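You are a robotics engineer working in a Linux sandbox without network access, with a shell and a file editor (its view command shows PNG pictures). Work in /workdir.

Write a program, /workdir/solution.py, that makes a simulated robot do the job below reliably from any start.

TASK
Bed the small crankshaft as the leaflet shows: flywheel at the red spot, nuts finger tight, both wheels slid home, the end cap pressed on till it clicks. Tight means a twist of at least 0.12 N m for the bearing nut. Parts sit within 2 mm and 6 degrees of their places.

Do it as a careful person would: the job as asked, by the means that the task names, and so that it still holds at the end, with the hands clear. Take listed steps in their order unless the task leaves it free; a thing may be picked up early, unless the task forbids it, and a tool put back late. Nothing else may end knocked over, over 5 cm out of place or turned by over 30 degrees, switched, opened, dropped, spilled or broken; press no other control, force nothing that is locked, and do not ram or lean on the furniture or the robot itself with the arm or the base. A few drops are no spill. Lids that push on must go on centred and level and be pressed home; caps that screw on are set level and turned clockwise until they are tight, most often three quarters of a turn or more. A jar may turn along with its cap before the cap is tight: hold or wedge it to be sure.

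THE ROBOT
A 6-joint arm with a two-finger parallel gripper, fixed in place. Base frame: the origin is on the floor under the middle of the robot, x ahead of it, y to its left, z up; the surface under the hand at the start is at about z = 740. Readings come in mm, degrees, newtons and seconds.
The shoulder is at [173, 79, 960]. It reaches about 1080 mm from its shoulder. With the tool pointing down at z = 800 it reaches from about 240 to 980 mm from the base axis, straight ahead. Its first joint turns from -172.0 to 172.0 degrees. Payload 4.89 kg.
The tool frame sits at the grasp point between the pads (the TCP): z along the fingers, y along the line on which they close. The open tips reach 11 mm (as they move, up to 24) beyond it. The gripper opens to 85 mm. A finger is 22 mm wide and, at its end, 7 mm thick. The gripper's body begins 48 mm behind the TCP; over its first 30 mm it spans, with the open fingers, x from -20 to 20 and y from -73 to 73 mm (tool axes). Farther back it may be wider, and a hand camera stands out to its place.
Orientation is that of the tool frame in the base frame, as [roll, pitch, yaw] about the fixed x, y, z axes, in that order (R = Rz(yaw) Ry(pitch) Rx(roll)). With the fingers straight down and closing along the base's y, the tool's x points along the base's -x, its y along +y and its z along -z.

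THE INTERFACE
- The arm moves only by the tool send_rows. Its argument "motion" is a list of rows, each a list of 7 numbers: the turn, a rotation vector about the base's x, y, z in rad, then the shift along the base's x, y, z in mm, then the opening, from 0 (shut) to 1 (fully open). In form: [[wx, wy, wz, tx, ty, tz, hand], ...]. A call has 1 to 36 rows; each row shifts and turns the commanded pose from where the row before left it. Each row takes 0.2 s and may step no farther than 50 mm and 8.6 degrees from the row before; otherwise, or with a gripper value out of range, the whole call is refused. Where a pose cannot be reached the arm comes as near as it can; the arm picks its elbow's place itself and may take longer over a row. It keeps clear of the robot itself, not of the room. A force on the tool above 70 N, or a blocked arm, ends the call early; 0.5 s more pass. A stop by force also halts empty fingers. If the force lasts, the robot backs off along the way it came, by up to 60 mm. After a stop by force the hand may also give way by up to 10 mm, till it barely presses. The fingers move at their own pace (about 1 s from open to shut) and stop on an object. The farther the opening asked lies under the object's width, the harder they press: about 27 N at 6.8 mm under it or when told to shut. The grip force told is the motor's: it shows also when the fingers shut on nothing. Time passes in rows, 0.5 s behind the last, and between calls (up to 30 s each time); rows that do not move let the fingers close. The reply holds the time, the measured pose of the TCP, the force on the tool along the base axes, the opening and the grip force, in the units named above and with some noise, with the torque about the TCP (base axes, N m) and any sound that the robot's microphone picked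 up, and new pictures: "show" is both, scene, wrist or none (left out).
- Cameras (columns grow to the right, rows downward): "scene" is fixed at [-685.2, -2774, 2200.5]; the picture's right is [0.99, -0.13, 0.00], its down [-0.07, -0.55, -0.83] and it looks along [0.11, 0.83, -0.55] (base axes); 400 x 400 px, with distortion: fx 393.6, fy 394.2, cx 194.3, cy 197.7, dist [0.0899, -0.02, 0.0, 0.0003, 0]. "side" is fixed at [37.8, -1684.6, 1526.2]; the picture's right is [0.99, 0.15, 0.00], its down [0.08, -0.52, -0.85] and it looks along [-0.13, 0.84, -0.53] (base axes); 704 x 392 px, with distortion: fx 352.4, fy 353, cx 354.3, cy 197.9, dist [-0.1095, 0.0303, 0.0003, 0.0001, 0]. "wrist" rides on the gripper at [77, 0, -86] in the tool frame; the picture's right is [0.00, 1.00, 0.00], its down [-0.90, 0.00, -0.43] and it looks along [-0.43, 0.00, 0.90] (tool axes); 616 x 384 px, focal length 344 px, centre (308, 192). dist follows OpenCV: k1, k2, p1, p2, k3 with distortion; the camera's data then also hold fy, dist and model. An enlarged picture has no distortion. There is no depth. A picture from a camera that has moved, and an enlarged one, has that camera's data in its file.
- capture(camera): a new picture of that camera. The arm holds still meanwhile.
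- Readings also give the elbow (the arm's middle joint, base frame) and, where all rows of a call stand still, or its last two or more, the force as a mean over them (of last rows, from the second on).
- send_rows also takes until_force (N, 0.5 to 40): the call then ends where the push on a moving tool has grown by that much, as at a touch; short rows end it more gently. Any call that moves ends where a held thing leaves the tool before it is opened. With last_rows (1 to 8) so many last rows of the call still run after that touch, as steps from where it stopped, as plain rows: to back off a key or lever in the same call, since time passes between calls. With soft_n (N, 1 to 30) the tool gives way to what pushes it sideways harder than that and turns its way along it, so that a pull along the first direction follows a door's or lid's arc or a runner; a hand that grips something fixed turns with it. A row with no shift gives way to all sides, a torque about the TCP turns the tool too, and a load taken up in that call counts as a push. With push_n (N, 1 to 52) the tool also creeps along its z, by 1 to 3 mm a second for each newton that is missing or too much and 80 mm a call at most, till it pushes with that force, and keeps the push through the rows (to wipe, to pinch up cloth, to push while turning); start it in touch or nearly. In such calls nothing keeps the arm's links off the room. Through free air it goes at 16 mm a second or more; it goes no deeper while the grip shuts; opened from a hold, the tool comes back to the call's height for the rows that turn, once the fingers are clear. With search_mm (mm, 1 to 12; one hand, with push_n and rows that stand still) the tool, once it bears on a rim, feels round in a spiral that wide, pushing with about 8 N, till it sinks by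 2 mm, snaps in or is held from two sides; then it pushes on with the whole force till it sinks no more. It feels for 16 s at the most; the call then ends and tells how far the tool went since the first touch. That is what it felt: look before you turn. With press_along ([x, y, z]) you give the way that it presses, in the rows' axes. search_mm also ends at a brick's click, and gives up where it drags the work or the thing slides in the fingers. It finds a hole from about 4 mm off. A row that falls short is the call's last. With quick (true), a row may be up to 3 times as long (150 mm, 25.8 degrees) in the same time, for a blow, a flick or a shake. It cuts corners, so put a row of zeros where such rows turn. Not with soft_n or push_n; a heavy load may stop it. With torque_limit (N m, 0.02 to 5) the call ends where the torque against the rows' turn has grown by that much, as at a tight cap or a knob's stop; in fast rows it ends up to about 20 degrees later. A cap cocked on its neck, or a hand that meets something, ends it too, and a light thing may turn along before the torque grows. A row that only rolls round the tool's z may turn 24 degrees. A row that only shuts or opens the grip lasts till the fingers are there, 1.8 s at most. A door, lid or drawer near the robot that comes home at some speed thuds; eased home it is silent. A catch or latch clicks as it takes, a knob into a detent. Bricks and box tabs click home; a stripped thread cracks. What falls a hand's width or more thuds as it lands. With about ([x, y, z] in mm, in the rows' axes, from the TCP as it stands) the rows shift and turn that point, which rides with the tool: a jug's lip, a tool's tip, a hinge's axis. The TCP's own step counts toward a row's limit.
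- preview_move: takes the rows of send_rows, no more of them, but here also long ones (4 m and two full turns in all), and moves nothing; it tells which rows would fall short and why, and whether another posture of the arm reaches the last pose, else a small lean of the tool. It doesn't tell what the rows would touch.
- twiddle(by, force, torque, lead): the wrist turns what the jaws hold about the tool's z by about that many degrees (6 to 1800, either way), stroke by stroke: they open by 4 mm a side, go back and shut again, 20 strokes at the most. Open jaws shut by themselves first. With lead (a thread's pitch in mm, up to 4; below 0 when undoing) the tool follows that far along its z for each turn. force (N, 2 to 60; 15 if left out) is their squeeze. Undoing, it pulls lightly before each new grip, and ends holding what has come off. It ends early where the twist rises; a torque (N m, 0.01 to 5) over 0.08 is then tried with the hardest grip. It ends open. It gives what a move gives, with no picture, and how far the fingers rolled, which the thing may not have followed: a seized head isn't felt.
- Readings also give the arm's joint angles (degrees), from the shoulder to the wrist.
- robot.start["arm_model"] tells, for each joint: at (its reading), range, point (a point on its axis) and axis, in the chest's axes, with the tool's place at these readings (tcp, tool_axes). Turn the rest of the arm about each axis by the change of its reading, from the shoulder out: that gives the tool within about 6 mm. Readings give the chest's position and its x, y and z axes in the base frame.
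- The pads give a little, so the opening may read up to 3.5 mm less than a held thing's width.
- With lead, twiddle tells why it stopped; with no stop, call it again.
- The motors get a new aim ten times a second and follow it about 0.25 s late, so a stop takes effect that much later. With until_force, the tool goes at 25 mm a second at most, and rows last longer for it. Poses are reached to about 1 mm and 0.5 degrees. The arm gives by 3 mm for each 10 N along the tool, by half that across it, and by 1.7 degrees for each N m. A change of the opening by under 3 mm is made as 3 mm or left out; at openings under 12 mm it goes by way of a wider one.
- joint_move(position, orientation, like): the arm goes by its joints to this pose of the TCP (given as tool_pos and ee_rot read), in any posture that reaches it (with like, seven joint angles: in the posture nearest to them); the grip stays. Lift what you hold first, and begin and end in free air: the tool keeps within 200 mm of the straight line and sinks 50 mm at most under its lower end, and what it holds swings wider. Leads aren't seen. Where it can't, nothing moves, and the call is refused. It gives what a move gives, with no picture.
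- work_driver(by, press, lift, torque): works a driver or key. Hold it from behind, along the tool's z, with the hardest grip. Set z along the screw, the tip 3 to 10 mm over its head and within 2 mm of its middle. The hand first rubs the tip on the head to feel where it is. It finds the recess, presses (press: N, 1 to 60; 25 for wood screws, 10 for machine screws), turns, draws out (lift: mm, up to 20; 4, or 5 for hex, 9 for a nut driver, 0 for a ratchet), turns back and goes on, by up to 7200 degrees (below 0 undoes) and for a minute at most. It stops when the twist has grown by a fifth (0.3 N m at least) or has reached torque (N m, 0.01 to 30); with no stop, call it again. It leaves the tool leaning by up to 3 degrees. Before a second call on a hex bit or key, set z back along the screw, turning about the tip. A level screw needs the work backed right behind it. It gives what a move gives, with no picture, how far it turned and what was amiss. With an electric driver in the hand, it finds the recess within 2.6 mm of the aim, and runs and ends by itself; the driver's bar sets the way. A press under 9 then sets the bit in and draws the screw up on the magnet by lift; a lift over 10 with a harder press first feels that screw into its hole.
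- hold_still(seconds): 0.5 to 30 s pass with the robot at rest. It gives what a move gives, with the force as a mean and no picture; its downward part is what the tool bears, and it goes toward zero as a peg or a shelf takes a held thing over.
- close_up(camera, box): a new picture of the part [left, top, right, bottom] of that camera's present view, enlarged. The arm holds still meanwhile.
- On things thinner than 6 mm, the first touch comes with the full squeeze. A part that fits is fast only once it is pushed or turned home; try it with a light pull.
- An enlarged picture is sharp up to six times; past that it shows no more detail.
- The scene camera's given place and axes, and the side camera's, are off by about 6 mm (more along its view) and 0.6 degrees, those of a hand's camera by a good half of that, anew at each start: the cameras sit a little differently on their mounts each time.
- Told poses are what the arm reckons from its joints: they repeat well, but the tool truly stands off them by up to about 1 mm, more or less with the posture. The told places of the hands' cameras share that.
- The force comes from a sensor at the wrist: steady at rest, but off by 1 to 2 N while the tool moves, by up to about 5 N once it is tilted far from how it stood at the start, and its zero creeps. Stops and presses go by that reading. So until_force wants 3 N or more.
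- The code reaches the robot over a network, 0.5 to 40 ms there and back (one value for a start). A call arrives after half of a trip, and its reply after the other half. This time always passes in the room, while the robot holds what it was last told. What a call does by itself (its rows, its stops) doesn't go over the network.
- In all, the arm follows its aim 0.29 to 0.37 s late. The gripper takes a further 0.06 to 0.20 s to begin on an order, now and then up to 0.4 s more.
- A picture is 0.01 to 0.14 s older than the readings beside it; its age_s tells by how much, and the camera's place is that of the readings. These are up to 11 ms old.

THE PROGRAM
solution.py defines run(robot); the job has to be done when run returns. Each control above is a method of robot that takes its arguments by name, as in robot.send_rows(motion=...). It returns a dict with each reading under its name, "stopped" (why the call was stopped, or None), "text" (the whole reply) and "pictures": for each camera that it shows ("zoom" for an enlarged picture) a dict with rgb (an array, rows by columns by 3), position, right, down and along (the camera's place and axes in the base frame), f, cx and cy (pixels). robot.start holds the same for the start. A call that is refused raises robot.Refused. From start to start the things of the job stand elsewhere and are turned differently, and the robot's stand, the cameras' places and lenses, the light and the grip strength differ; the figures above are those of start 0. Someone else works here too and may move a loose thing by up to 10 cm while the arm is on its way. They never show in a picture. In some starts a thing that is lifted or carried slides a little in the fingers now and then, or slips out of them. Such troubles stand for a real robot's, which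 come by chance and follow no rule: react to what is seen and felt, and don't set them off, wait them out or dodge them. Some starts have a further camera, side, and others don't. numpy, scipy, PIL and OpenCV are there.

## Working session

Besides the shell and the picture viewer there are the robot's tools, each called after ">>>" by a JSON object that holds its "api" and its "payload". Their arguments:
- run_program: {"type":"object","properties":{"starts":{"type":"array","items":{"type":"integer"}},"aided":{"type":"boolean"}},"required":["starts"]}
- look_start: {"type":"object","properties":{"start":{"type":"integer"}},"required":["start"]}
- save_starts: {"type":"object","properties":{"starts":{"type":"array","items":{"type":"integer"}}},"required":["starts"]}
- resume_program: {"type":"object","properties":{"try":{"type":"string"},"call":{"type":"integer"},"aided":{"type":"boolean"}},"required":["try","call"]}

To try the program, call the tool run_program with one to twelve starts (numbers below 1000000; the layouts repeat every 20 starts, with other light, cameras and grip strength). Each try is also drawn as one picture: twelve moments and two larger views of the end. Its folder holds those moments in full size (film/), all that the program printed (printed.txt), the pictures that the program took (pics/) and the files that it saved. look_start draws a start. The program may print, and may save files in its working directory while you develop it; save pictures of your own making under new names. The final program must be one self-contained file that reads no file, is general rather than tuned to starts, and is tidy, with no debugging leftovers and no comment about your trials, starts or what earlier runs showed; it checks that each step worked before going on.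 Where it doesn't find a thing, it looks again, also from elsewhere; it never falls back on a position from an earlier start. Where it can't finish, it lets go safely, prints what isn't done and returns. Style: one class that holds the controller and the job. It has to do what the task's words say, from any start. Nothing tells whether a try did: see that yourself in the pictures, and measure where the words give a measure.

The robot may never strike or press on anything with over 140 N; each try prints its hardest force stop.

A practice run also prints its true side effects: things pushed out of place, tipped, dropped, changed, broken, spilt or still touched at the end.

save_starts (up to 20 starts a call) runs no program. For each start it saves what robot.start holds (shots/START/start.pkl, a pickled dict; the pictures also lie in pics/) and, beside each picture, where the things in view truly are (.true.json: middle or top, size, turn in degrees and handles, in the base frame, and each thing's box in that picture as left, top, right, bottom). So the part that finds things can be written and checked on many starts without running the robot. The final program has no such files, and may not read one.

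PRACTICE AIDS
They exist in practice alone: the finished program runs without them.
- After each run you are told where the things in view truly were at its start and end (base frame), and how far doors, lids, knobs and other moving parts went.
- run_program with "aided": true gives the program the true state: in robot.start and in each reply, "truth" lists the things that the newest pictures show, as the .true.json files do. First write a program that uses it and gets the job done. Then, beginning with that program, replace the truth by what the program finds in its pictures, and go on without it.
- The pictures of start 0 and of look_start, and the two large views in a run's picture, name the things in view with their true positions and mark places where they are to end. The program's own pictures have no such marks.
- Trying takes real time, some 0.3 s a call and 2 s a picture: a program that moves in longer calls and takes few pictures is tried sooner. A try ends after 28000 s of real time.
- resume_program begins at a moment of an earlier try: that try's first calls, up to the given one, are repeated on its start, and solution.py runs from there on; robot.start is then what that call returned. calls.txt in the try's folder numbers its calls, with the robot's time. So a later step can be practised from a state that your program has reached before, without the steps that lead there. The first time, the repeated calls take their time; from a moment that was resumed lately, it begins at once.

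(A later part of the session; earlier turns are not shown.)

```bash
cd /workdir; cat src/a_geom.py
```

```text
"""Beds the small crankshaft in its base, in the order that the leaflet gives.

Everything is found with the wrist camera, by fitting edge models of the kit's
parts to its pictures. Lengths are in mm and angles in degrees; a pose is a
4 x 4 matrix in the robot's base frame unless it is said to be in another.
"""
import itertools
from collections import Counter
from types import SimpleNamespace as Bag

import cv2
import numpy as np
from numpy.linalg import inv, norm
from scipy import ndimage
from scipy.spatial import ConvexHull, KDTree
from scipy.spatial.transform import Rotation

X, Y, Z = np.eye(3)


# ---------------------------------------------------------------- geometry

def frame(x=0.0, y=0.0, z=0.0, yaw=0.0, pitch=0.0, roll=0.0):
    pose = np.eye(4)
    pose[:3, :3] = Rotation.from_euler('xyz', [roll, pitch, yaw], degrees=True).as_matrix()
    pose[:3, 3] = x, y, z
    return pose


def nudge(change):
    """The pose for a shift and a rotation vector, six numbers in all."""
    pose = frame(*change[:3])
    pose[:3, :3] = Rotation.from_rotvec(change[3:], degrees=True).as_matrix()
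    return pose


def moved(pose, shift):
    pose = pose.copy()
    pose[:3, 3] += shift
    return pose


def placed(pose, point):
    return moved(pose, point - pose[:3, 3])


def carry(pose, points):
    return np.asarray(points, float) @ pose[:3, :3].T + pose[:3, 3]


def turn_between(a, b):
    return Rotation.from_matrix(b[:3, :3] @ a[:3, :3].T).as_rotvec(degrees=True)


def heading(vector):
    return np.degrees(np.arctan2(vector[1], vector[0]))


def wrap(angle, period=360):
    return (angle + period / 2) % period - period / 2


def unit(vector):
    return vector / norm(vector)


def block(xs, ys, zs):
    return np.array(list(itertools.product(xs, ys, zs)), float)


def polygon(centre, radius, axis, count, start=0.0, span=360.0):
    """Points on a circle about the x, y or z axis (0, 1, 2), with their tangents."""
    angle = np.radians(start + np.arange(count) * span / count)
    first, second = [k for k in range(3) if k != axis]
    marks = np.zeros((count, 6))
    marks[:, :3] = centre
    marks[:, first] += radius * np.cos(angle)
    marks[:, second] += radius * np.sin(angle)
    marks[:, 3 + first], marks[:, 3 + second] = -np.sin(angle), np.cos(angle)
    return marks


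def ring(centre, radius, axis=2):
    return polygon(centre, radius, axis, int(np.clip(3 * radius, 14, 60)))


def line(a, b, trim=1.0):
    """Points along a straight edge, with their tangents."""
    a, b = np.array(a, float), np.array(b, float)
    length, way = norm(b - a), unit(b - a)
    count = int(np.clip(length / 2, 1, 8 + length / 10))
    steps = trim + (np.arange(count) + 0.5) / count * (length - 2 * trim)
    return np.hstack([a + steps[:, None] * way, np.tile(way, (count, 1))])


def outline(corners, z, closed=True, trim=1.0):
    ends = zip(corners, list(corners[1:]) + list(corners[:1]) * closed)
    return np.vstack([line((*a, z), (*b, z), trim) for a, b in ends])


def rectangle(xs, ys, z):
    return outline([(xs[0], ys[0]), (xs[1], ys[0]), (xs[1], ys[1]), (xs[0], ys[1])], z, trim=2)


def uprights(corners, low, high):
    return np.vstack([line((*c, low), (*c, high)) for c in corners])


def rod(axis, low, high, radius, at=(0, 0)):
    return np.insert(np.array(at, float), axis, low), np.insert(np.array(at, float), axis, high), radius


def flanks(rods, eye):
    """The lines along which round bars end, as seen from the eye."""
    marks = []
    for a, b, radius in rods:
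        way = unit(b - a)
        towards = eye - a - way * ((eye - a) @ way)
        if norm(towards) > 2 * radius:
            cos = radius / norm(towards)
            aside = np.sqrt(1 - cos ** 2) * np.cross(way, unit(towards))
            for side in (-1, 1):
                offset = radius * (cos * unit(towards) + side * aside)
                marks.append(line(a + offset, b + offset))
    return marks


def skin(corners, spacing=3.0):
    """Points all over the surface of a convex body."""
    points = []
    for a, b, c in corners[ConvexHull(corners).simplices]:
        count = int(max(norm(b - a), norm(c - a), norm(c - b)) / spacing) + 1
        i, j = np.triu_indices(count + 1)
        points.append(a + np.outer(i / count, b - a) + np.outer(1 - j / count, c - a))
    points = np.vstack(points)
    return points[np.unique(np.round(points / spacing), axis=0, return_index=True)[1]]


def shape(solids=(), edges=(), rods=(), bars=(), spacing=2.0, mirrors=False):
    """A model: convex solids, edges to look for, and round rods (bars have no edges).

    Of a thing whose sides mirror the table, only the edges of the top are looked for.
    """
    solids = list(solids)
    for a, b, radius in list(rods) + list(bars):
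        axis = int(np.abs(b - a).argmax())
        solids.append(np.vstack([polygon(end, radius, axis, 16)[:, :3] for end in (a, b)]))
    corners = np.vstack(solids)
    return Bag(solids=solids, rods=list(rods), corners=corners, mirrors=mirrors,
               edges=np.vstack([np.zeros((0, 6)), *edges]),
               faces=[np.unique(ConvexHull(s).equations.round(5), axis=0) for s in solids],
               skin=np.vstack([corners] + [skin(s, spacing) for s in solids]),
               size=norm(corners, axis=1).max())


def screened(points, eye, faces):
    """Which points are hidden from the eye by convex bodies, given by their faces."""
    hidden = np.zeros(len(points), bool)
    for planes in faces:
        height = points @ planes[:, :3].T + planes[:, 3] + 0.45
        rise = (eye - points) @ planes[:, :3].T
        cut = -height / np.where(np.abs(rise) < 1e-9, 1e-9, rise)
        enters = np.where(rise <= -1e-9, cut, 0).max(1).clip(0)
        leaves = np.where(rise > -1e-9, cut, 1).min(1).clip(None, 1)
        hidden |= enters < leaves
    return hidden


# ---------------------------------------------------------------- the kit

PEDESTAL_Y = 50.0     # the base's frame has y along the shaft, the red spot at -y
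STUD_X = 27.0
SHAFT_Z = 75.0
PEDESTAL_TOP = 93.0
STUD_TOP = 111.5
RED_SPOT = (-36.0, -98.0, 12.5)
NUT_TORQUE = 0.24     # N m: finger tight, and well over the least that is asked
NUT_PITCH = 1.25
SIDES = (-1, 1)


def base_shape():
    solids = [block((-55, 55), (-120, 120), (0, 12)), block((-47, 47), (-74, 74), (12, 21.5))]
    edges = [rectangle((-54.5, 54.5), (-119.4, 119.4), 12.2), ring(RED_SPOT, 12)]
    rods = []
    for y in (-PEDESTAL_Y, PEDESTAL_Y):
        solids.append(block((-38, 38), (y - 11, y + 11), (21, 57)))
        for side in SIDES:
            solids.append(block((side * 13.5, side * 38), (y - 11, y + 11), (57, PEDESTAL_TOP)))
            edges.append(rectangle((side * 13.9, side * 37.7), (y - 10.75, y + 10.75), 93.1))
            edges.append(line((-12, y + side * 10.75, 57.1), (12, y + side * 10.75, 57.1)))
            rods.append(rod(2, PEDESTAL_TOP + 8, STUD_TOP - 1, 4, (side * STUD_X, y)))
    return shape(solids, edges, rods, spacing=3)


def bearing_shape():
    """Channel up and along y."""
    half = [(7.2, -14), (16.5, -14), (16.5, -11.5), (13, -11.5), (13, 11.5), (16.5, 11.5), (16.5, 14), (7.2, 14)]
    solids, edges = [block((-13, 13), (-14, 14), (-9, 2))], []
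    for side in SIDES:
        corners = [(side * x, y) for x, y in half]
        solids += [block((side * 7, side * 13), (-14, 14), (-9, 9)),
                   block((side * 13, side * 16.5), (-14, -11.5), (-9, 9)),
                   block((side * 13, side * 16.5), (11.5, 14), (-9, 9))]
        edges += [outline(corners, 9, trim=0.5), outline(corners, -9, False, 0.5),
                  line((-7, side * 14, -9), (7, side * 14, -9)),
                  uprights([corners[1], corners[6]], -9, 9),
                  polygon((0, side * 14, 9), 7.2, 1, 8, 190, 180)]
    return shape(solids, edges)


def keep_shape():
    corners = [(-39, -7), (-35, -11), (35, -11), (39, -7), (39, 7), (35, 11), (-35, 11), (-39, 7)]
    edges = []
    for z, side in itertools.product((-5, 5), SIDES):
        edges += [line((-33, side * 11, z), (33, side * 11, z)), line((side * 39, -6, z), (side * 39, 6, z)),
                  ring((side * STUD_X, 0, z), 4.45)]
    edges += [ring((0, 0, z), 3.36) for z in (-5, 5)]
    return shape([np.array([(*c, z) for c in corners for z in (-5, 5)], float)], edges)


def nut_shape(chamfer=0.0):
    """Two flats face along y. The chamfers count as part of the faces unless they are in shade."""
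    corners = polygon((0, 0, 0), 9.8, 2, 6)[:, :2]
    edges = [uprights(corners, -5.5, 5.5)]
    for z in (-5.5, 5.5):
        edges += [outline(corners * (1 - chamfer / 8.5), z), ring((0, 0, z), 4.45 + 0.7 * chamfer)]
    return shape([np.array([(*c, z) for c in corners for z in (-5.5, 5.5)])], edges, mirrors=True)


def oiler_shape():
    """Stem down."""
    return shape(edges=[ring((0, 0, 14), 7.4), ring((0, 0, -4.5), 7), ring((0, 0, -14), 2.9)],
                 rods=[rod(2, -14, -5, 3), rod(2, -5, 10, 7), rod(2, 10.5, 14, 7.5)])


def crankshaft_shape():
    """Along y, the red collar at -y, the crank hanging down."""
    rods = [rod(1, -104, -68, 6), rod(1, -68, -36, 7), rod(1, -32, -18, 7),
            rod(1, 18, 32, 7), rod(1, 36, 68, 7), rod(1, 68, 98, 5)]
    bars = [rod(1, -35.7, -32, 9.5), rod(1, 32, 35.7, 9.5), rod(1, -8, 8, 7, (0, -22))]
    edges = [ring((0, y, 0), r, 1) for y, r in ((-103.8, 5.6), (-29, 7), (-21, 7), (97.8, 4.6))]
    solids = []
    for side in SIDES:
        edges += [polygon((0, side * y, 0), 13.8, 1, 12, 7, 180) for y in (8, 18)]
        solids.append(np.vstack([polygon((0, side * y, z), r, 1, 16)[:, :3]
                                 for y in (8, 18) for z, r in ((0, 14), (-22, 12))]))
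    return shape(solids, edges, rods, bars)


def flywheel_shape():
    """The spokes count as a full web."""
    inner, outer = (polygon((0, 0, 0), radius, 1, 18)[:, :3] for radius in (42, 50.4))
    rim = [np.array([circle[k - step] + 8 * side * Y for circle in (inner, outer) for step in (0, 1) for side in SIDES])
           for k in range(18)]
    edges = [ring((0, side * y, 0), r, 1) for side in SIDES for y, r in ((8, 49.7), (8, 42), (12, 11.7), (12, 6.3))]
    wheel = shape(edges=edges, rods=[rod(1, -8, 8, 50), rod(1, -12, -8, 12), rod(1, 8, 12, 12)])
    wheel.skin = shape(rim, bars=[rod(1, -3.5, 3.5, 42), rod(1, -12, 12, 12)]).skin
    return wheel


def cap_shape():
    """Open towards +y."""
    cone = np.vstack([polygon((0, y, 0), r, 1, 16)[:, :3] for y, r in ((-10, 7.2), (-6, 11))])
    return shape([cone], [ring((0, y, 0), r, 1) for y, r in ((-10, 7.2), (-6, 11), (10, 10.8), (10, 6.5))],
                 [rod(1, -6, 10, 11)])


def pinion_shape():
    """The hub towards +y."""
    return shape(edges=[ring((0, y, 0), r, 1) for y, r in ((12, 9.7), (12, 5.3), (0, 10), (0, 17), (-12, 17), (-12, 5.3))],
                 rods=[rod(1, 0, 12, 10), rod(1, -12, 0, 17.5)])


def stand_shape(ys, peg, low, high):
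    """A block with a peg, in the frame of the part that hangs on it."""
    corners = list(itertools.product((-25, 25), ys))
    return shape([block((-25, 25), ys, (low, high))],
                 [rectangle((-24.6, 24.6), (ys[0] + 0.4, ys[1] - 0.4), high - 0.4), uprights(corners, low + 8, high - 2)],
                 bars=[rod(1, *peg, 4.5)], spacing=3)


def cradle_shape():
    solids, edges = [block((-20, 20), (-57, 57), (-44, -38))], []
    for x, y in itertools.product(SIDES, SIDES):
        solids += [block((x * 7.5, x * 20), (y * 43, y * 57), (-38, 0.7)),
                   block((0, x * 20), (y * 43, y * 57), (-38, -7))]
        edges.append(rectangle((x * 8, x * 19.7), (y * 43.3, y * 56.7), 0.4))
    return shape(solids, edges, spacing=3)


def rack_shape():
    return shape([block((-45, 45), (-14, 14), (-15, 0))],
                 [rectangle((-45, 45), (-14, 14), 0)] + [ring((side * 25, 0, 0), 3.4) for side in SIDES], spacing=3)


def leaflet_shape(width):
    """A board that leans back from its front edge, which lies along y."""
    profile = [(-1, 0), (-1, 7), (148, 268), (156, 268), (195, 0)]
    return shape([np.array([(x, side * width / 2, z) for x, z in profile for side in SIDES])], spacing=5)


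def pillar_shape(points, height):
    """Something unknown that covers these points of the table."""
    corners = np.vstack([points[:, :2] + (dx, dy) for dx in SIDES for dy in SIDES])
    corners = corners[ConvexHull(corners).vertices]
    return shape([np.array([(*c, z) for c in corners for z in (0, height)])], spacing=3 if height < 50 else 12)


def joined(a, b):
    return Bag(edges=np.vstack([a.edges, b.edges]), rods=a.rods + b.rods, faces=a.faces + b.faces,
               size=max(a.size, b.size), mirrors=False)


SHAPES = {
    'base': base_shape(), 'half bearing': bearing_shape(), 'keep': keep_shape(), 'nut': nut_shape(),
    'oiler': oiler_shape(), 'crankshaft': crankshaft_shape(), 'flywheel': flywheel_shape(),
    'end cap': cap_shape(), 'pinion': pinion_shape(), 'rack': rack_shape(),
}
HELD_SHAPES = {**SHAPES, 'nut': nut_shape(0.5)}
STANDS = {    # what the part waits on, and the height of the part's axis there
    'crankshaft': (cradle_shape(), 44.0),
    'flywheel': (stand_shape((13, 37), (-5, 13), -61, 13), 61.0),
    'end cap': (stand_shape((11, 35), (0, 11), -44, 12), 44.0),
    'pinion': (stand_shape((-37, -13), (-13, 5), -44, 12), 44.0),
}
RESTS = {    # how a part can lie: its turn, the height of its middle, and the yaw after which it looks the same
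    'half bearing': [(frame(), 9, 180), (frame(pitch=180), 9, 180), (frame(pitch=90), 16.5, 360),
                     (frame(roll=90), 14, 360)],
    'keep': [(frame(), 5, 180), (frame(roll=90), 11, 180)],
    'nut': [(frame(), 5.5, 60), (frame(roll=90) @ frame(yaw=30), 8.5, 360)],
    'oiler': [(frame(), 14, 0), (frame(roll=88), 7.1, 360), (frame(roll=180), 14, 0)],
    'crankshaft': [(frame(pitch=84.8), 14, 360), (frame(pitch=-84.8), 14, 360)],
    'flywheel': [(frame(), 50, 180), (frame(roll=90), 12, 0)],
    'end cap': [(frame(), 11, 360), (frame(roll=90), 10, 0), (frame(roll=-90), 10, 0)],
    'pinion': [(frame(), 17.5, 360), (frame(roll=90), 12, 0), (frame(roll=-90), 12, 0)],
}


def turns_about(axis, count):
    return [nudge(np.r_[0, 0, 0, axis * 360 * k / count]) for k in range(count)]


def hold(axis, width, face, point=(0, 0, 0), depth=0.0, cost=0.0):
    """A grip: the closing axis, the width, the faces that the pads press on (as the corners of a flat
    box midway between them), a point between the pads, how far the tips go past it, and a cost."""
    spans = [np.linspace(low, high, int((high - low) / 1.5) + 1) for low, high in zip(*face)]
    return Bag(axis=axis, width=width, face=block(*spans), point=point, depth=depth, cost=cost)


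TWINS = {    # the turns that leave a part as it was
    'half bearing': turns_about(Z, 2), 'keep': [a @ b for a in turns_about(X, 2) for b in turns_about(Z, 2)],
    'nut': turns_about(Z, 6), 'oiler': turns_about(Z, 24), 'crankshaft': [frame()],
    'flywheel': [a @ b for a in turns_about(Z, 2) for b in turns_about(Y, 24)],
< truncated lines 355-524 >
...aximum(low - points, points - high)
        near = beyond[beyond.max(1) < least]
        if len(near):
            least = min(least, (norm(near.clip(0), axis=1) + near.max(1).clip(None, 0)).min())
    return least


def overlap(model, pose, cloud):
    """How deep the cloud reaches into the model at that pose."""
    points = carry(inv(pose), cloud)
    points = points[((points > model.corners.min(0)) & (points < model.corners.max(0))).all(1)]
    return max((-(points @ planes[:, :3].T + planes[:, 3]).max(1)).max(initial=0) for planes in model.faces)


def arm_gap(tool, boxes, cloud, table):
    """How far the hand stays from the cloud, and the arm's last links from the cloud and the table."""
    gap = box_distance(carry(inv(tool), cloud), boxes)
    if lean_of(tool) > 20:
        link = posture(tool).link
        gap = min(gap, link[0, 2] - table - 72, norm(cloud[:, None] - link, axis=2).min(initial=999) - 80)
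    return gap


# ---------------------------------------------------------------- pictures

def project(view, points):
    seen = carry(inv(view.pose), points)
    return view.f * seen[..., :2] / seen[..., 2:].clip(1) + view.centre


def on_level(view, pixels, z):
    """Where the rays through these pixels meet a level plane."""
    flat = (np.asarray(pixels, float) - view.centre) / view.f
    rays = np.concatenate([flat, np.ones_like(flat[..., :1])], -1) @ view.pose[:3, :3].T
    return view.pose[:3, 3] + rays * (z - view.pose[2, 3]) / rays[..., 2:].clip(None, -1e-3)


def in_picture(view, pixels, margin=3):
    return ((pixels > margin) & (pixels < np.array(view.image.shape[1::-1]) - 1 - margin)).all(-1)


def pick_pixels(image, pixels):
    column = np.rint(pixels[..., 0]).astype(int).clip(0, image.shape[1] - 1)
    return image[np.rint(pixels[..., 1]).astype(int).clip(0, image.shape[0] - 1), column]


def silhouette(view, things, grow=0.0):
    """The pixels that these things cover, grown by so many mm."""
    mask = np.zeros(view.image.shape[:2], np.uint8)
    for thing in things:
        for solid in thing.shape.solids:
            corners = carry(thing.pose, solid)
            depth = carry(inv(view.pose), corners)[:, 2]
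            if depth.max() > 20 and depth.min() > 2:
                hull = cv2.convexHull(np.rint(project(view, corners).clip(-2e4, 2e4)).astype(np.int32))
                cv2.fillConvexPoly(mask, hull, 1)
                cv2.polylines(mask, [hull], True, 1, int(np.clip(2 * grow * view.f / depth.mean(), 1, 60)))
    return mask > 0


def tints(image):
    """Log brightness, red against blue, and green against the two."""
    red, green, blue = np.log(cv2.GaussianBlur(image, (0, 0), 0.8) + 8).transpose(2, 0, 1)
    return np.stack([(red + green + blue) / 3, red - blue, green - (red + blue) / 2], -1)


def foreground(view, table_tint):
    """The pixels that do not have the table's colour."""
    tint = tints(view.image) - np.r_[0, table_tint]
    plain = (np.abs(tint[..., 1]) < 0.15) & (np.abs(tint[..., 2] + 0.1 * tint[..., 1]) < 0.04)
    return ~plain | (tint[..., 0] > np.median(tint[..., 0][plain] if plain.any() else 0) + 0.5)


def edge_maps(view):
    """How strongly an edge shows at each pixel, for eight directions of its normal."""
    if view.maps is None:
        smooth = cv2.GaussianBlur(view.image, (0, 0), 0.8)
        dx, dy = (cv2.Sobel(smooth, -1, *order) / 8 for order in ((1, 0), (0, 1)))
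        even, odd = (dx * dx - dy * dy).sum(2), 2 * (dx * dy).sum(2)
        maps = []
        for angle in np.arange(8) * np.pi / 4:
            strength = np.sqrt((even * np.cos(angle) + odd * np.sin(angle)).clip(0))
            strength = np.float32(strength ** 2 / (strength ** 2 + 9.0 ** 2))
            maps.append(cv2.GaussianBlur(strength, (0, 0), 1.0))
        view.maps = np.stack(maps, -1)
    return view.maps


def visible_edges(view, thing, others=()):
    """The thing's edge points that the view should show: their places, pixels and normals."""
    eye = view.pose[:3, 3]
    own_eye = carry(inv(thing.pose), eye)
    marks = np.vstack([thing.shape.edges, *flanks(thing.shape.rods, own_eye)])
    if thing.shape.mirrors:
        heights = marks[:, :3] @ thing.pose[2, :3]
        marks = marks[heights > heights.max() - 1.6]
    marks = marks[~screened(marks[:, :3], own_eye, thing.shape.faces)]
    points = carry(thing.pose, marks[:, :3])
    pixels = project(view, points)
    along = project(view, points + 0.1 * marks[:, 3:] @ thing.pose[:3, :3].T) - pixels
    length = norm(along, axis=1)
    shown = in_picture(view, pixels) & (length > 0.03 * view.f / norm(points - eye, axis=1))
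    way = unit(eye - thing.pose[:3, 3])
    for other in others:
        apart = other.pose[:3, 3] - thing.pose[:3, 3]
        if other is not thing and norm(apart - way * max(apart @ way, 0)) < thing.shape.size + other.shape.size:
            back = inv(other.pose)
            shown &= ~screened(carry(back, points), carry(back, eye), other.shape.faces)
    normals = along[:, ::-1] * (-1, 1) / length[:, None].clip(1e-9)
    return marks[shown, :3], pixels[shown], normals[shown]


def nearest_edges(view, pixels, normals, reach):
    """How far along each normal the picture's edge lies, and whether there is one."""
    steps = np.arange(-reach - 1, reach + 1.01, 0.5)
    profile = 0
    for aside in (-1.5, 0, 1.5):
        grid = np.float32(pixels[:, None] + normals[:, None] * steps[:, None]
                          + aside * (normals[:, ::-1] * (-1, 1))[:, None])
        profile += cv2.remap(view.image, grid[..., 0], grid[..., 1], cv2.INTER_LINEAR,
                             borderMode=cv2.BORDER_REPLICATE) / 3
    slope, steps = norm(profile[:, 2:] - profile[:, :-2], axis=2), steps[1:-1]
    peak = np.zeros(slope.shape, bool)
    peak[:, 1:-1] = (slope[:, 1:-1] >= slope[:, 2:]) & (slope[:, 1:-1] > slope[:, :-2])
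    best = (peak * slope * np.exp(-(steps / reach) ** 2)).argmax(1).clip(1, len(steps) - 2)
    rows = np.arange(len(pixels))
    before, top, after = (slope[rows, best + k] for k in (-1, 0, 1))
    fine = (0.5 * (before - after) / np.minimum(before - 2 * top + after, -1e-6)).clip(-1, 1)
    return steps[best] + 0.5 * fine, peak[rows, best] & (top > 5)


def edge_misses(view, thing, others, reach):
    """How far the picture's edges lie off the thing's, in pixels, and how that changes with
    the thing's pose and the camera's; also pixels per mm and the number of edges sought."""
    own, pixels, normals = visible_edges(view, thing, others)
    if not len(own):
        return np.zeros(0), np.zeros((0, 12)), np.zeros(0), 0
    arm = own @ thing.pose[:3, :3].T
    seen = carry(inv(view.pose), arm + thing.pose[:3, 3])
    scale = view.f / seen[:, 2]
    misses, found = nearest_edges(view, pixels, normals, max(2.0, reach * np.median(scale)))
    in_camera = scale[:, None] * np.c_[normals, -(normals * seen[:, :2]).sum(1) / seen[:, 2]]
    in_room = in_camera @ view.pose[:3, :3].T
    slopes = np.c_[in_room, np.radians(np.cross(arm, in_room)), -in_camera, -np.radians(np.cross(seen, in_camera))]
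    return misses[found], slopes[found], scale[found], len(own)


def fit(views, thing, spread, others=(), reaches=(3.0, 2.0, 1.2, 0.8, 0.8), axes=np.eye(3), anchors=()):
    """Moves the thing till its edges lie on those in the pictures; gives the share found.

    spread tells how far it may shift and turn along the axes, and reaches how
    far off edges are sought in each round. With anchors, pairs of a view and a
    thing of known pose, the camera's mount is corrected in all the views too.
    """
    axes = axes[:3, :3]
    weight = 1 / np.maximum(np.r_[spread, np.array([4, 4, 6, 0.6, 0.6, 0.6]) * bool(anchors)], 1e-4) ** 2
    total, share = np.zeros(12), 0.0
    for reach in reaches:
        sets = [edge_misses(view, thing, [*others, *view.hand], reach) for view in views]
        for view, anchor in anchors if reach < 2 else ():
            sets.append(edge_misses(view, anchor, (), reach))
            sets[-1][1][:, :6] = 0
        sought = sum(each[3] for each in sets)
        if sought < 12:
            return 0.0
        misses, slopes, scales = (np.concatenate([each[k] for each in sets]) for k in range(3))
        slopes = np.c_[slopes[:, :3] @ axes, slopes[:, 3:6] @ axes, slopes[:, 6:]]
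        change, width = np.zeros(12), np.maximum(0.7, reach * scales / 4)
        for _ in range(6):
            trust = 0.5 / (width ** 2 + (misses - slopes @ change) ** 2)
            change = np.linalg.solve(slopes.T * trust @ slopes + np.diag(weight),
                                     slopes.T * trust @ misses - weight * total)
        total += change
        share = (np.abs(misses - slopes @ change) < np.maximum(1.0, 0.45 * scales)).sum() / sought
        turn = nudge(np.r_[0, 0, 0, axes @ change[3:6]])
        thing.pose = placed(turn @ thing.pose, thing.pose[:3, 3] + axes @ change[:3])
        for view in [*views, *(view for view, _ in anchors)] if anchors else ():
            view.pose = view.pose @ nudge(change[6:])
    return share


def support(views, thing, others=()):
    """How many of the thing's edge points the pictures show, and how many they should."""
    sets = [edge_misses(view, thing, [*others, *view.hand], 0.8) for view in views]
    return (sum((np.abs(misses) < np.maximum(1.0, 0.45 * scales)).sum() for misses, _, scales, _ in sets),
            sum(each[3] for each in sets))


def merit(views, thing, others=()):
    found, sought = support(views, thing, others)
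    return found - 1.3 * (sought - found)


def best_fit(views, model, poses, spread, others=(), reaches=(2.0, 1.2, 0.8, 0.8), axes=np.eye(3)):
    """Fits the model from each of the poses; gives the best, with its merit and the share of its edges found."""
    things = [Bag(shape=model, pose=pose) for pose in poses]
    for thing in things:
        fit(views, thing, spread, others, reaches, axes)
        found, sought = support(views, thing, others)
        thing.merit, thing.share = found - 1.3 * (sought - found), found / max(sought, 12)
    return max(things, key=lambda thing: thing.merit)


def sweep(views, model, poses, radius, step, ways=(X, Y)):
    """Slides each pose about; gives its best score and pose, the best first."""
    steps = np.arange(-radius, radius + 0.01, step)
    shifts = np.array(list(itertools.product(steps, repeat=len(ways)))) @ ways
    results = []
    for pose in poses:
        score, count = np.zeros(len(shifts)), 0
        for view in views:
            own, pixels, normals = visible_edges(view, Bag(shape=model, pose=pose), view.hand)
            thin = slice(None, None, len(own) // 150 + 1)
            points, pixels, normals = carry(pose, own[thin]), pixels[thin], normals[thin]
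            slope = np.stack([project(view, points + way) - pixels for way in (X, Y, Z)], 0)
            spots = np.rint(pixels + np.tensordot(shifts, slope, 1)).astype(int)
            maps = edge_maps(view)
            direction = np.rint(np.arctan2(normals[:, 1], normals[:, 0]) * 8 / np.pi).astype(int) % 8
            score += maps[spots[..., 1].clip(0, maps.shape[0] - 1), spots[..., 0].clip(0, maps.shape[1] - 1),
                          direction].sum(1)
            count += len(points)
        results.append((score.max() / (count + 10), moved(pose, shifts[score.argmax()])))
    return sorted(results, key=lambda result: -result[0])


def shrunk(view, factor):
    """The view with a smaller picture."""
    image = cv2.resize(view.image, None, fx=factor, fy=factor, interpolation=cv2.INTER_AREA)
    return Bag(image=image, maps=None, pose=view.pose, f=view.f * factor, centre=(view.centre + 0.5) * factor - 0.5,
               hand=view.hand)


def differences(old, new):
    """The pixels at which a picture differs from an older one from the same place."""
    lens = np.array([[new.f, 0, new.centre[0]], [0, new.f, new.centre[1]], [0, 0, 1]])
    warp = lens @ new.pose[:3, :3].T @ old.pose[:3, :3] @ inv(lens)
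    before = cv2.warpPerspective(old.image, warp, new.image.shape[1::-1], borderMode=cv2.BORDER_REPLICATE)
    before, after = tints(before), tints(new.image)
    after -= np.median((after - before).reshape(-1, 3), axis=0)
    beyond = np.maximum(after - cv2.dilate(before, None), cv2.erode(before, None) - after)
    return (beyond > (0.22, 0.16, 0.06)).any(-1)


def depths(view, things):
    """How far from the camera these things are at each pixel."""
    points = np.vstack([carry(thing.pose, thing.shape.skin) for thing in things])
    pixels, depth = project(view, points), np.full(view.image.shape[:2], 1e4, np.float32)
    inside = in_picture(view, pixels, 0)
    np.minimum.at(depth, tuple(np.rint(pixels[inside]).astype(int).T[::-1]), carry(inv(view.pose), points[inside])[:, 2])
    return cv2.erode(depth, np.ones((5, 5), np.uint8))


def likely_poses(kind, points):
    """Random poses of a part, most of them turned to suit the ground plan of the space that these points fill.

    They come in lots: one for the bottom of that space, then one for each of its fullest pieces.
    """
    model, count, dice = SHAPES[kind], 3000 if len(TWINS[kind]) < 5 else 800, np.random.default_rng(0)
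    centre = model.skin.mean(0)
    hull = model.corners[ConvexHull(model.corners).vertices] - centre
    lying = [(frame(yaw=yaw) @ turn)[:3, :3] for turn, _, period in RESTS[kind] for yaw in range(0, period or 1, 4)]
    turns = np.vstack([lying, Rotation.from_quat(dice.normal(size=(100000, 4))).as_matrix()])
    unlike = norm([np.ptp(way @ turns @ hull.T, axis=1) - np.ptp(points @ way)
                   for way in polygon((0, 0, 0), 1, 2, 8, span=180)[:, :3]], axis=0)
    unlike[:len(lying)] -= 80
    pieces = np.round(points / (8 + 0.2 * model.size))
    names, sizes = np.unique(pieces, axis=0, return_counts=True)
    for piece in [None, *names[np.argsort(-sizes)[:9]]]:
        chosen = turns[np.argsort(unlike - 20 * dice.gumbel(size=len(turns)))[:count]]
        if piece is None:
            middle = np.r_[points.mean(0)[:2], points[:, 2].min()] - np.outer((chosen[:, 2] @ hull.T).min(1), Z)
        else:
            middle = points[(pieces == piece).all(1)].mean(0)
        poses = np.tile(frame(), (count, 1, 1))
        poses[:, :3, :3], poses[:, :3, 3] = chosen, middle - chosen @ centre
        yield poses


def coarse_to_fine(views, model, poses, others):
    """The best fit of the model from these rough poses, which are sifted in smaller pictures first."""
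    scale = max(0.6, 20 / model.size)
    small = [shrunk(view, min(1, scale * norm((view.pose - poses[0])[:3, 3]) / view.f)) for view in views]
    rough = [best_fit(small, model, [pose], (4, 4, 4, 8, 8, 8), others, np.array([3, 3, 2, 2]) / scale)
             for _, pose in sweep(small, model, poses, 6 + 0.12 * model.size, 2 / scale, (X, Y, Z))[:40]]
    poses = [thing.pose for thing in sorted(rough, key=lambda thing: -thing.merit)[:10]]
    return best_fit(views, model, poses, (2, 2, 2, 4, 4, 4), others, (3, 2, 1.5, 1.2, 0.8, 0.8))
```

```bash
cd /workdir; sed -n 352,528p src/a_geom.py
```

```text
    'half bearing': turns_about(Z, 2), 'keep': [a @ b for a in turns_about(X, 2) for b in turns_about(Z, 2)],
    'nut': turns_about(Z, 6), 'oiler': turns_about(Z, 24), 'crankshaft': [frame()],
    'flywheel': [a @ b for a in turns_about(Z, 2) for b in turns_about(Y, 24)],
    'end cap': turns_about(Y, 24), 'pinion': turns_about(Y, 24),
}
GRIPS = {
    'half bearing': [hold(Y, 28, ((-16, 0, -9), (16, 0, 9)), depth=depth, cost=cost)
                     for depth, cost in ((6, 0), (2, 0.2), (-2, 0.4))]
    + [hold(X, 33, ((0, 12, -9), (0, 14, 9)), 7 * Y, depth, cost) for depth, cost in ((6, 5), (0, 6))],
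    'keep': [hold(Y, 22, ((-35, 0, -5), (35, 0, 5)), x * X, 3) for x in (0, 14, 26)]
    + [hold(X, 78, ((0, -7, -5), (0, 7, 5)), depth=3, cost=6),
       hold(Z, 10, ((-35, -11, 0), (35, 11, 0)), depth=3, cost=2)],
    'nut': [hold(X, 17, ((0, -4.5, -5.5), (0, 4.5, 5.5)), depth=depth, cost=cost) for depth, cost in ((3.5, 0), (0, 2))]
    + [hold(Y, 19.5, ((-3, 0, -5.5), (3, 0, 5.5)), depth=3.5, cost=2.5),
       hold(Z, 11, ((-7, -7, 0), (7, 7, 0)), depth=3.5, cost=3)],
    'oiler': [hold(Y, 15, ((0, 0, -5), (0, 0, 14)), z * Z, 1, z / 4) for z in (0, 6)]
    + [hold(Z, 28, ((-3, -3, 0), (3, 3, 0)), depth=4, cost=5)],
    'crankshaft': [hold(X, 28, ((0, -18, 0), (0, 18, 0)), depth=9),
                   hold(Y, 36, ((-10, 0, -32), (10, 0, -8)), -21 * Z, 8, 3)],
    'flywheel': [hold(Y, 16, ((-18, 0, 42), (18, 0, 48)), 46 * Z, depth, cost) for depth, cost in ((16, 0), (6, 1))]
    + [hold(X, 24, ((0, 4, 0), (0, 12, 0)), y * Y, cost=3) for y in (5, 9.5, 13, 14.5)],
    'end cap': [hold(X, 22, ((0, -6, 0), (0, 10, 0)), -3 * Y, 7),
                hold(Y, 20, ((-6, 0, -6), (6, 0, 6)), depth=5, cost=4)],
    'pinion': [hold(X, 20, ((0, 0, 0), (0, 12, 0)), 13 * Y, 7), hold(X, 34, ((0, -12, 0), (0, 0, 0)), -2 * Y, 7, 2),
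               hold(Y, 24, ((-8, 0, -8), (8, 0, 8)), depth=6, cost=4)],
}
WAYS_ON = {'flywheel': Y, 'end cap': Y, 'pinion': -Y}    # all else goes on downwards


def step(kind, place, entry, early=0.0):
    """A part's place on the base, how far before it the two first meet, and how far before it the hand lets go."""
    return Bag(kind=kind, place=place, way=WAYS_ON.get(kind, -Z), entry=entry, early=early,
               twins=turns_about(Y, 36) if kind == 'crankshaft' else TWINS[kind],
               most_lean={'nut': 3, 'half bearing': 25, 'keep': 32}.get(kind, 48))


STEPS = [
    *(step('half bearing', frame(0, side * PEDESTAL_Y, SHAFT_Z - 9), 36) for side in SIDES),
    step('crankshaft', frame(0, 0, SHAFT_Z), 26),
    *(step('half bearing', frame(0, side * PEDESTAL_Y, SHAFT_Z + 9, pitch=180), 18) for side in SIDES),
    *(step('keep', frame(0, side * PEDESTAL_Y, PEDESTAL_TOP + 5), 18.5) for side in SIDES),
    *(step('nut', frame(x * STUD_X, y * PEDESTAL_Y, PEDESTAL_TOP + 15.5), 8.5, 7)
      for x, y in ((-1, -1), (1, 1), (1, -1), (-1, 1))),
    *(step('oiler', frame(0, side * PEDESTAL_Y, PEDESTAL_TOP + 15), 9) for side in SIDES),
    step('flywheel', frame(0, -80, SHAFT_Z), 36, 10),
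    step('end cap', frame(0, -103, SHAFT_Z), 11),
    step('pinion', frame(0, 80, SHAFT_Z), 30),
]
COUNTS = Counter(each.kind for each in STEPS)


def quarter_turns(step, pose):
    """By how many quarter turns a part that lies so has to be tipped over for this step."""
    upward = max((step.place @ twin)[2, :3] @ pose[2, :3] for twin in step.twins)
    return int(upward < 0.7) + int(upward < -0.7)


def at_rest(kind, pose, level):
    """The pose in which a part that is let go just so comes to lie on that level."""
    (turn, height, _), twin = max(itertools.product(RESTS[kind], TWINS[kind]),
                                  key=lambda pair: (pose @ pair[1])[2, :3] @ pair[0][0][2, :3])
    return frame(*pose[:2, 3], level + height, heading((pose @ twin @ inv(turn))[:2, 0])) @ turn


# ---------------------------------------------------------------- the hand

DOWN = frame(pitch=180)    # fingers down and closing along y, the camera on the robot's side
SHOULDER = np.array([60.0, 0.0, 960.0])    # where the arm's first two axes meet
CAMERA_TILT = 25.5
TABLE_Z = 740.0
HOVER = 55.0      # how far back from a grip the hand looks at the part
RELEASE = 8.0     # how much the fingers open to let go


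def tip_length(opening):
    """How far the fingertips reach beyond the TCP."""
    return 24.1 - 57.15 * (1 - np.sqrt(1 - ((opening / 2 - 5.3) / 57.15) ** 2))


def hand_boxes(opening):
    """The gripper and the wrist as boxes in the tool frame: their least and greatest corners."""
    tip, half = tip_length(opening), opening / 2
    boxes = [((-20, -73, -100), (20, 73, -62)), ((-38, -38, -160), (38, 38, -85)),
             ((-53, -18, -125), (98, 18, -78)), ((-60, -60, -300), (60, 60, -160)),
             ((-19, -half - 36, -62), (19, half + 36, tip - 52))]
    for side in SIDES:
        for width, out, low, high in ((11, 7, 0, 7), (11, 13, 7, 37), (18, 16, 37, 42), (18, 32, 42, 54)):
            ys = sorted((side * half, side * (half + out)))
            boxes.append(((-width, ys[0], tip - high), (width, ys[1], tip - low)))
    return np.array(boxes, float)


def hand_things(tool, opening):
    """The fingers, as far as they hide things from the camera."""
    solids = [block(*box.T) for box in hand_boxes(opening)[4:]]
    faces = [np.c_[np.r_[np.eye(3), -np.eye(3)], np.r_[-s.max(0), s.min(0)]] for s in solids]
    return [Bag(shape=Bag(solids=solids, faces=faces, size=120.0), pose=tool)]


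def pad_shape(opening):
    """The light sides of the two pads, which face the camera."""
    tip, edges = tip_length(opening), []
    for side in SIDES:
        ys, zs = side * (opening / 2 + np.array([1.58, 6.65])), tip - np.array([3.0, 37.2])
        edges += [line((11, y, zs[0]), (11, y, zs[1])) for y in ys]
        edges += [line((11, ys[0], z), (11, ys[1], z), 0.3) for z in zs] * 4
    return Bag(edges=np.vstack(edges), rods=[], faces=[], size=60.0, mirrors=False)


def purchase(face, width):
    """How widely the points of a face, given in the tool frame, are spread over the pads."""
    face = face[(np.abs(face[:, 0]) < 11) & (face[:, 2] < tip_length(width) - 0.5)]
    return norm(face - face.mean(0), axis=1).mean() if len(face) else 0.0


def posture(tool):
    """The arm's bearing, the reach that it has to spare, the turn of its wrist, and its last cross link."""
    wrist = tool[:3, 3] - 242 * tool[:3, 2] - SHOULDER
    radius = np.hypot(*wrist[:2])
    bearing = np.arctan2(wrist[1], wrist[0]) - np.arcsin(min(134 / radius, 1))
    across = np.array([-np.sin(bearing), np.cos(bearing), 0])
    outward = unit(np.cross(tool[:3, 2], across))
    link = wrist - 100 * outward - np.outer((0, 67, 134), across)
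    hand = carry(tool, ((0, 0, 20), (98, 0, -100), (0, 73, -80), (0, -73, -80)))
    return Bag(bearing=np.degrees(bearing), link=link + SHOULDER,
               spare=min(819 - norm(link[2]), norm(link[2]) - 182, radius - 200, norm(hand[:, :2], axis=1).min() - 220),
               turn=heading((tool[:3, 1] @ np.cross(outward, tool[:3, 2]), -tool[:3, 1] @ outward)))


def reachable(tool, spare=8):
    arm = posture(tool)
    return arm.spare > spare and abs(arm.turn) < 160


def strain(tool):
    """A cost for how awkward the pose is."""
    arm = posture(tool)
    return lean_of(tool) / 15 + abs(arm.turn) / 200 + max(0, 50 - arm.spare) / 40


def way_between(start, end, count):
    """Poses along a straight line, the wrist turning the way that its range allows."""
    ends = []
    for tool in (start, end):
        axis = np.cross(-Z, tool[:3, 2])
        lean = axis / max(norm(axis), 1e-9) * np.degrees(np.arctan2(norm(axis), -tool[2, 2]))
        yaw = heading((nudge(np.r_[0, 0, 0, -lean]) @ tool @ DOWN)[:2, 0])
        arm = posture(tool)
        ends.append(np.r_[tool[:3, 3], lean, arm.bearing + arm.turn + wrap(yaw - arm.bearing - arm.turn)])
    if count is None:
        return norm(ends[1][:3] - ends[0][:3]), norm(ends[1][3:6] - ends[0][3:6]) + abs(ends[1][6] - ends[0][6])
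    return [nudge(step[:6]) @ frame(yaw=step[6]) @ DOWN for step in np.linspace(*ends, count + 1)[1:]]


def lowest(tool, boxes):
    return (np.minimum(boxes[:, 0] * tool[2, :3], boxes[:, 1] * tool[2, :3]).sum(1) + tool[2, 3]).min()


def lean_of(tool):
    return np.degrees(np.arccos(np.clip(-tool[2, 2], -1, 1)))


def box_round(part, pose):
    corners = carry(pose, part.shape.corners)
    return np.array([[corners.min(0), corners.max(0)]])


def box_distance(points, boxes):
    """The least distance of the points from the boxes; below zero inside one."""
    least = 25.0
    points = points[((points > boxes[:, 0].min(0) - least) & (points < boxes[:, 1].max(0) + least)).all(1)]
    for low, high in boxes if len(points) else ():
        beyond = np.maximum(low - points, points - high)
        near = beyond[beyond.max(1) < least]
        if len(near):
            least = min(least, (norm(near.clip(0), axis=1) + near.max(1).clip(None, 0)).min())
    return least
```

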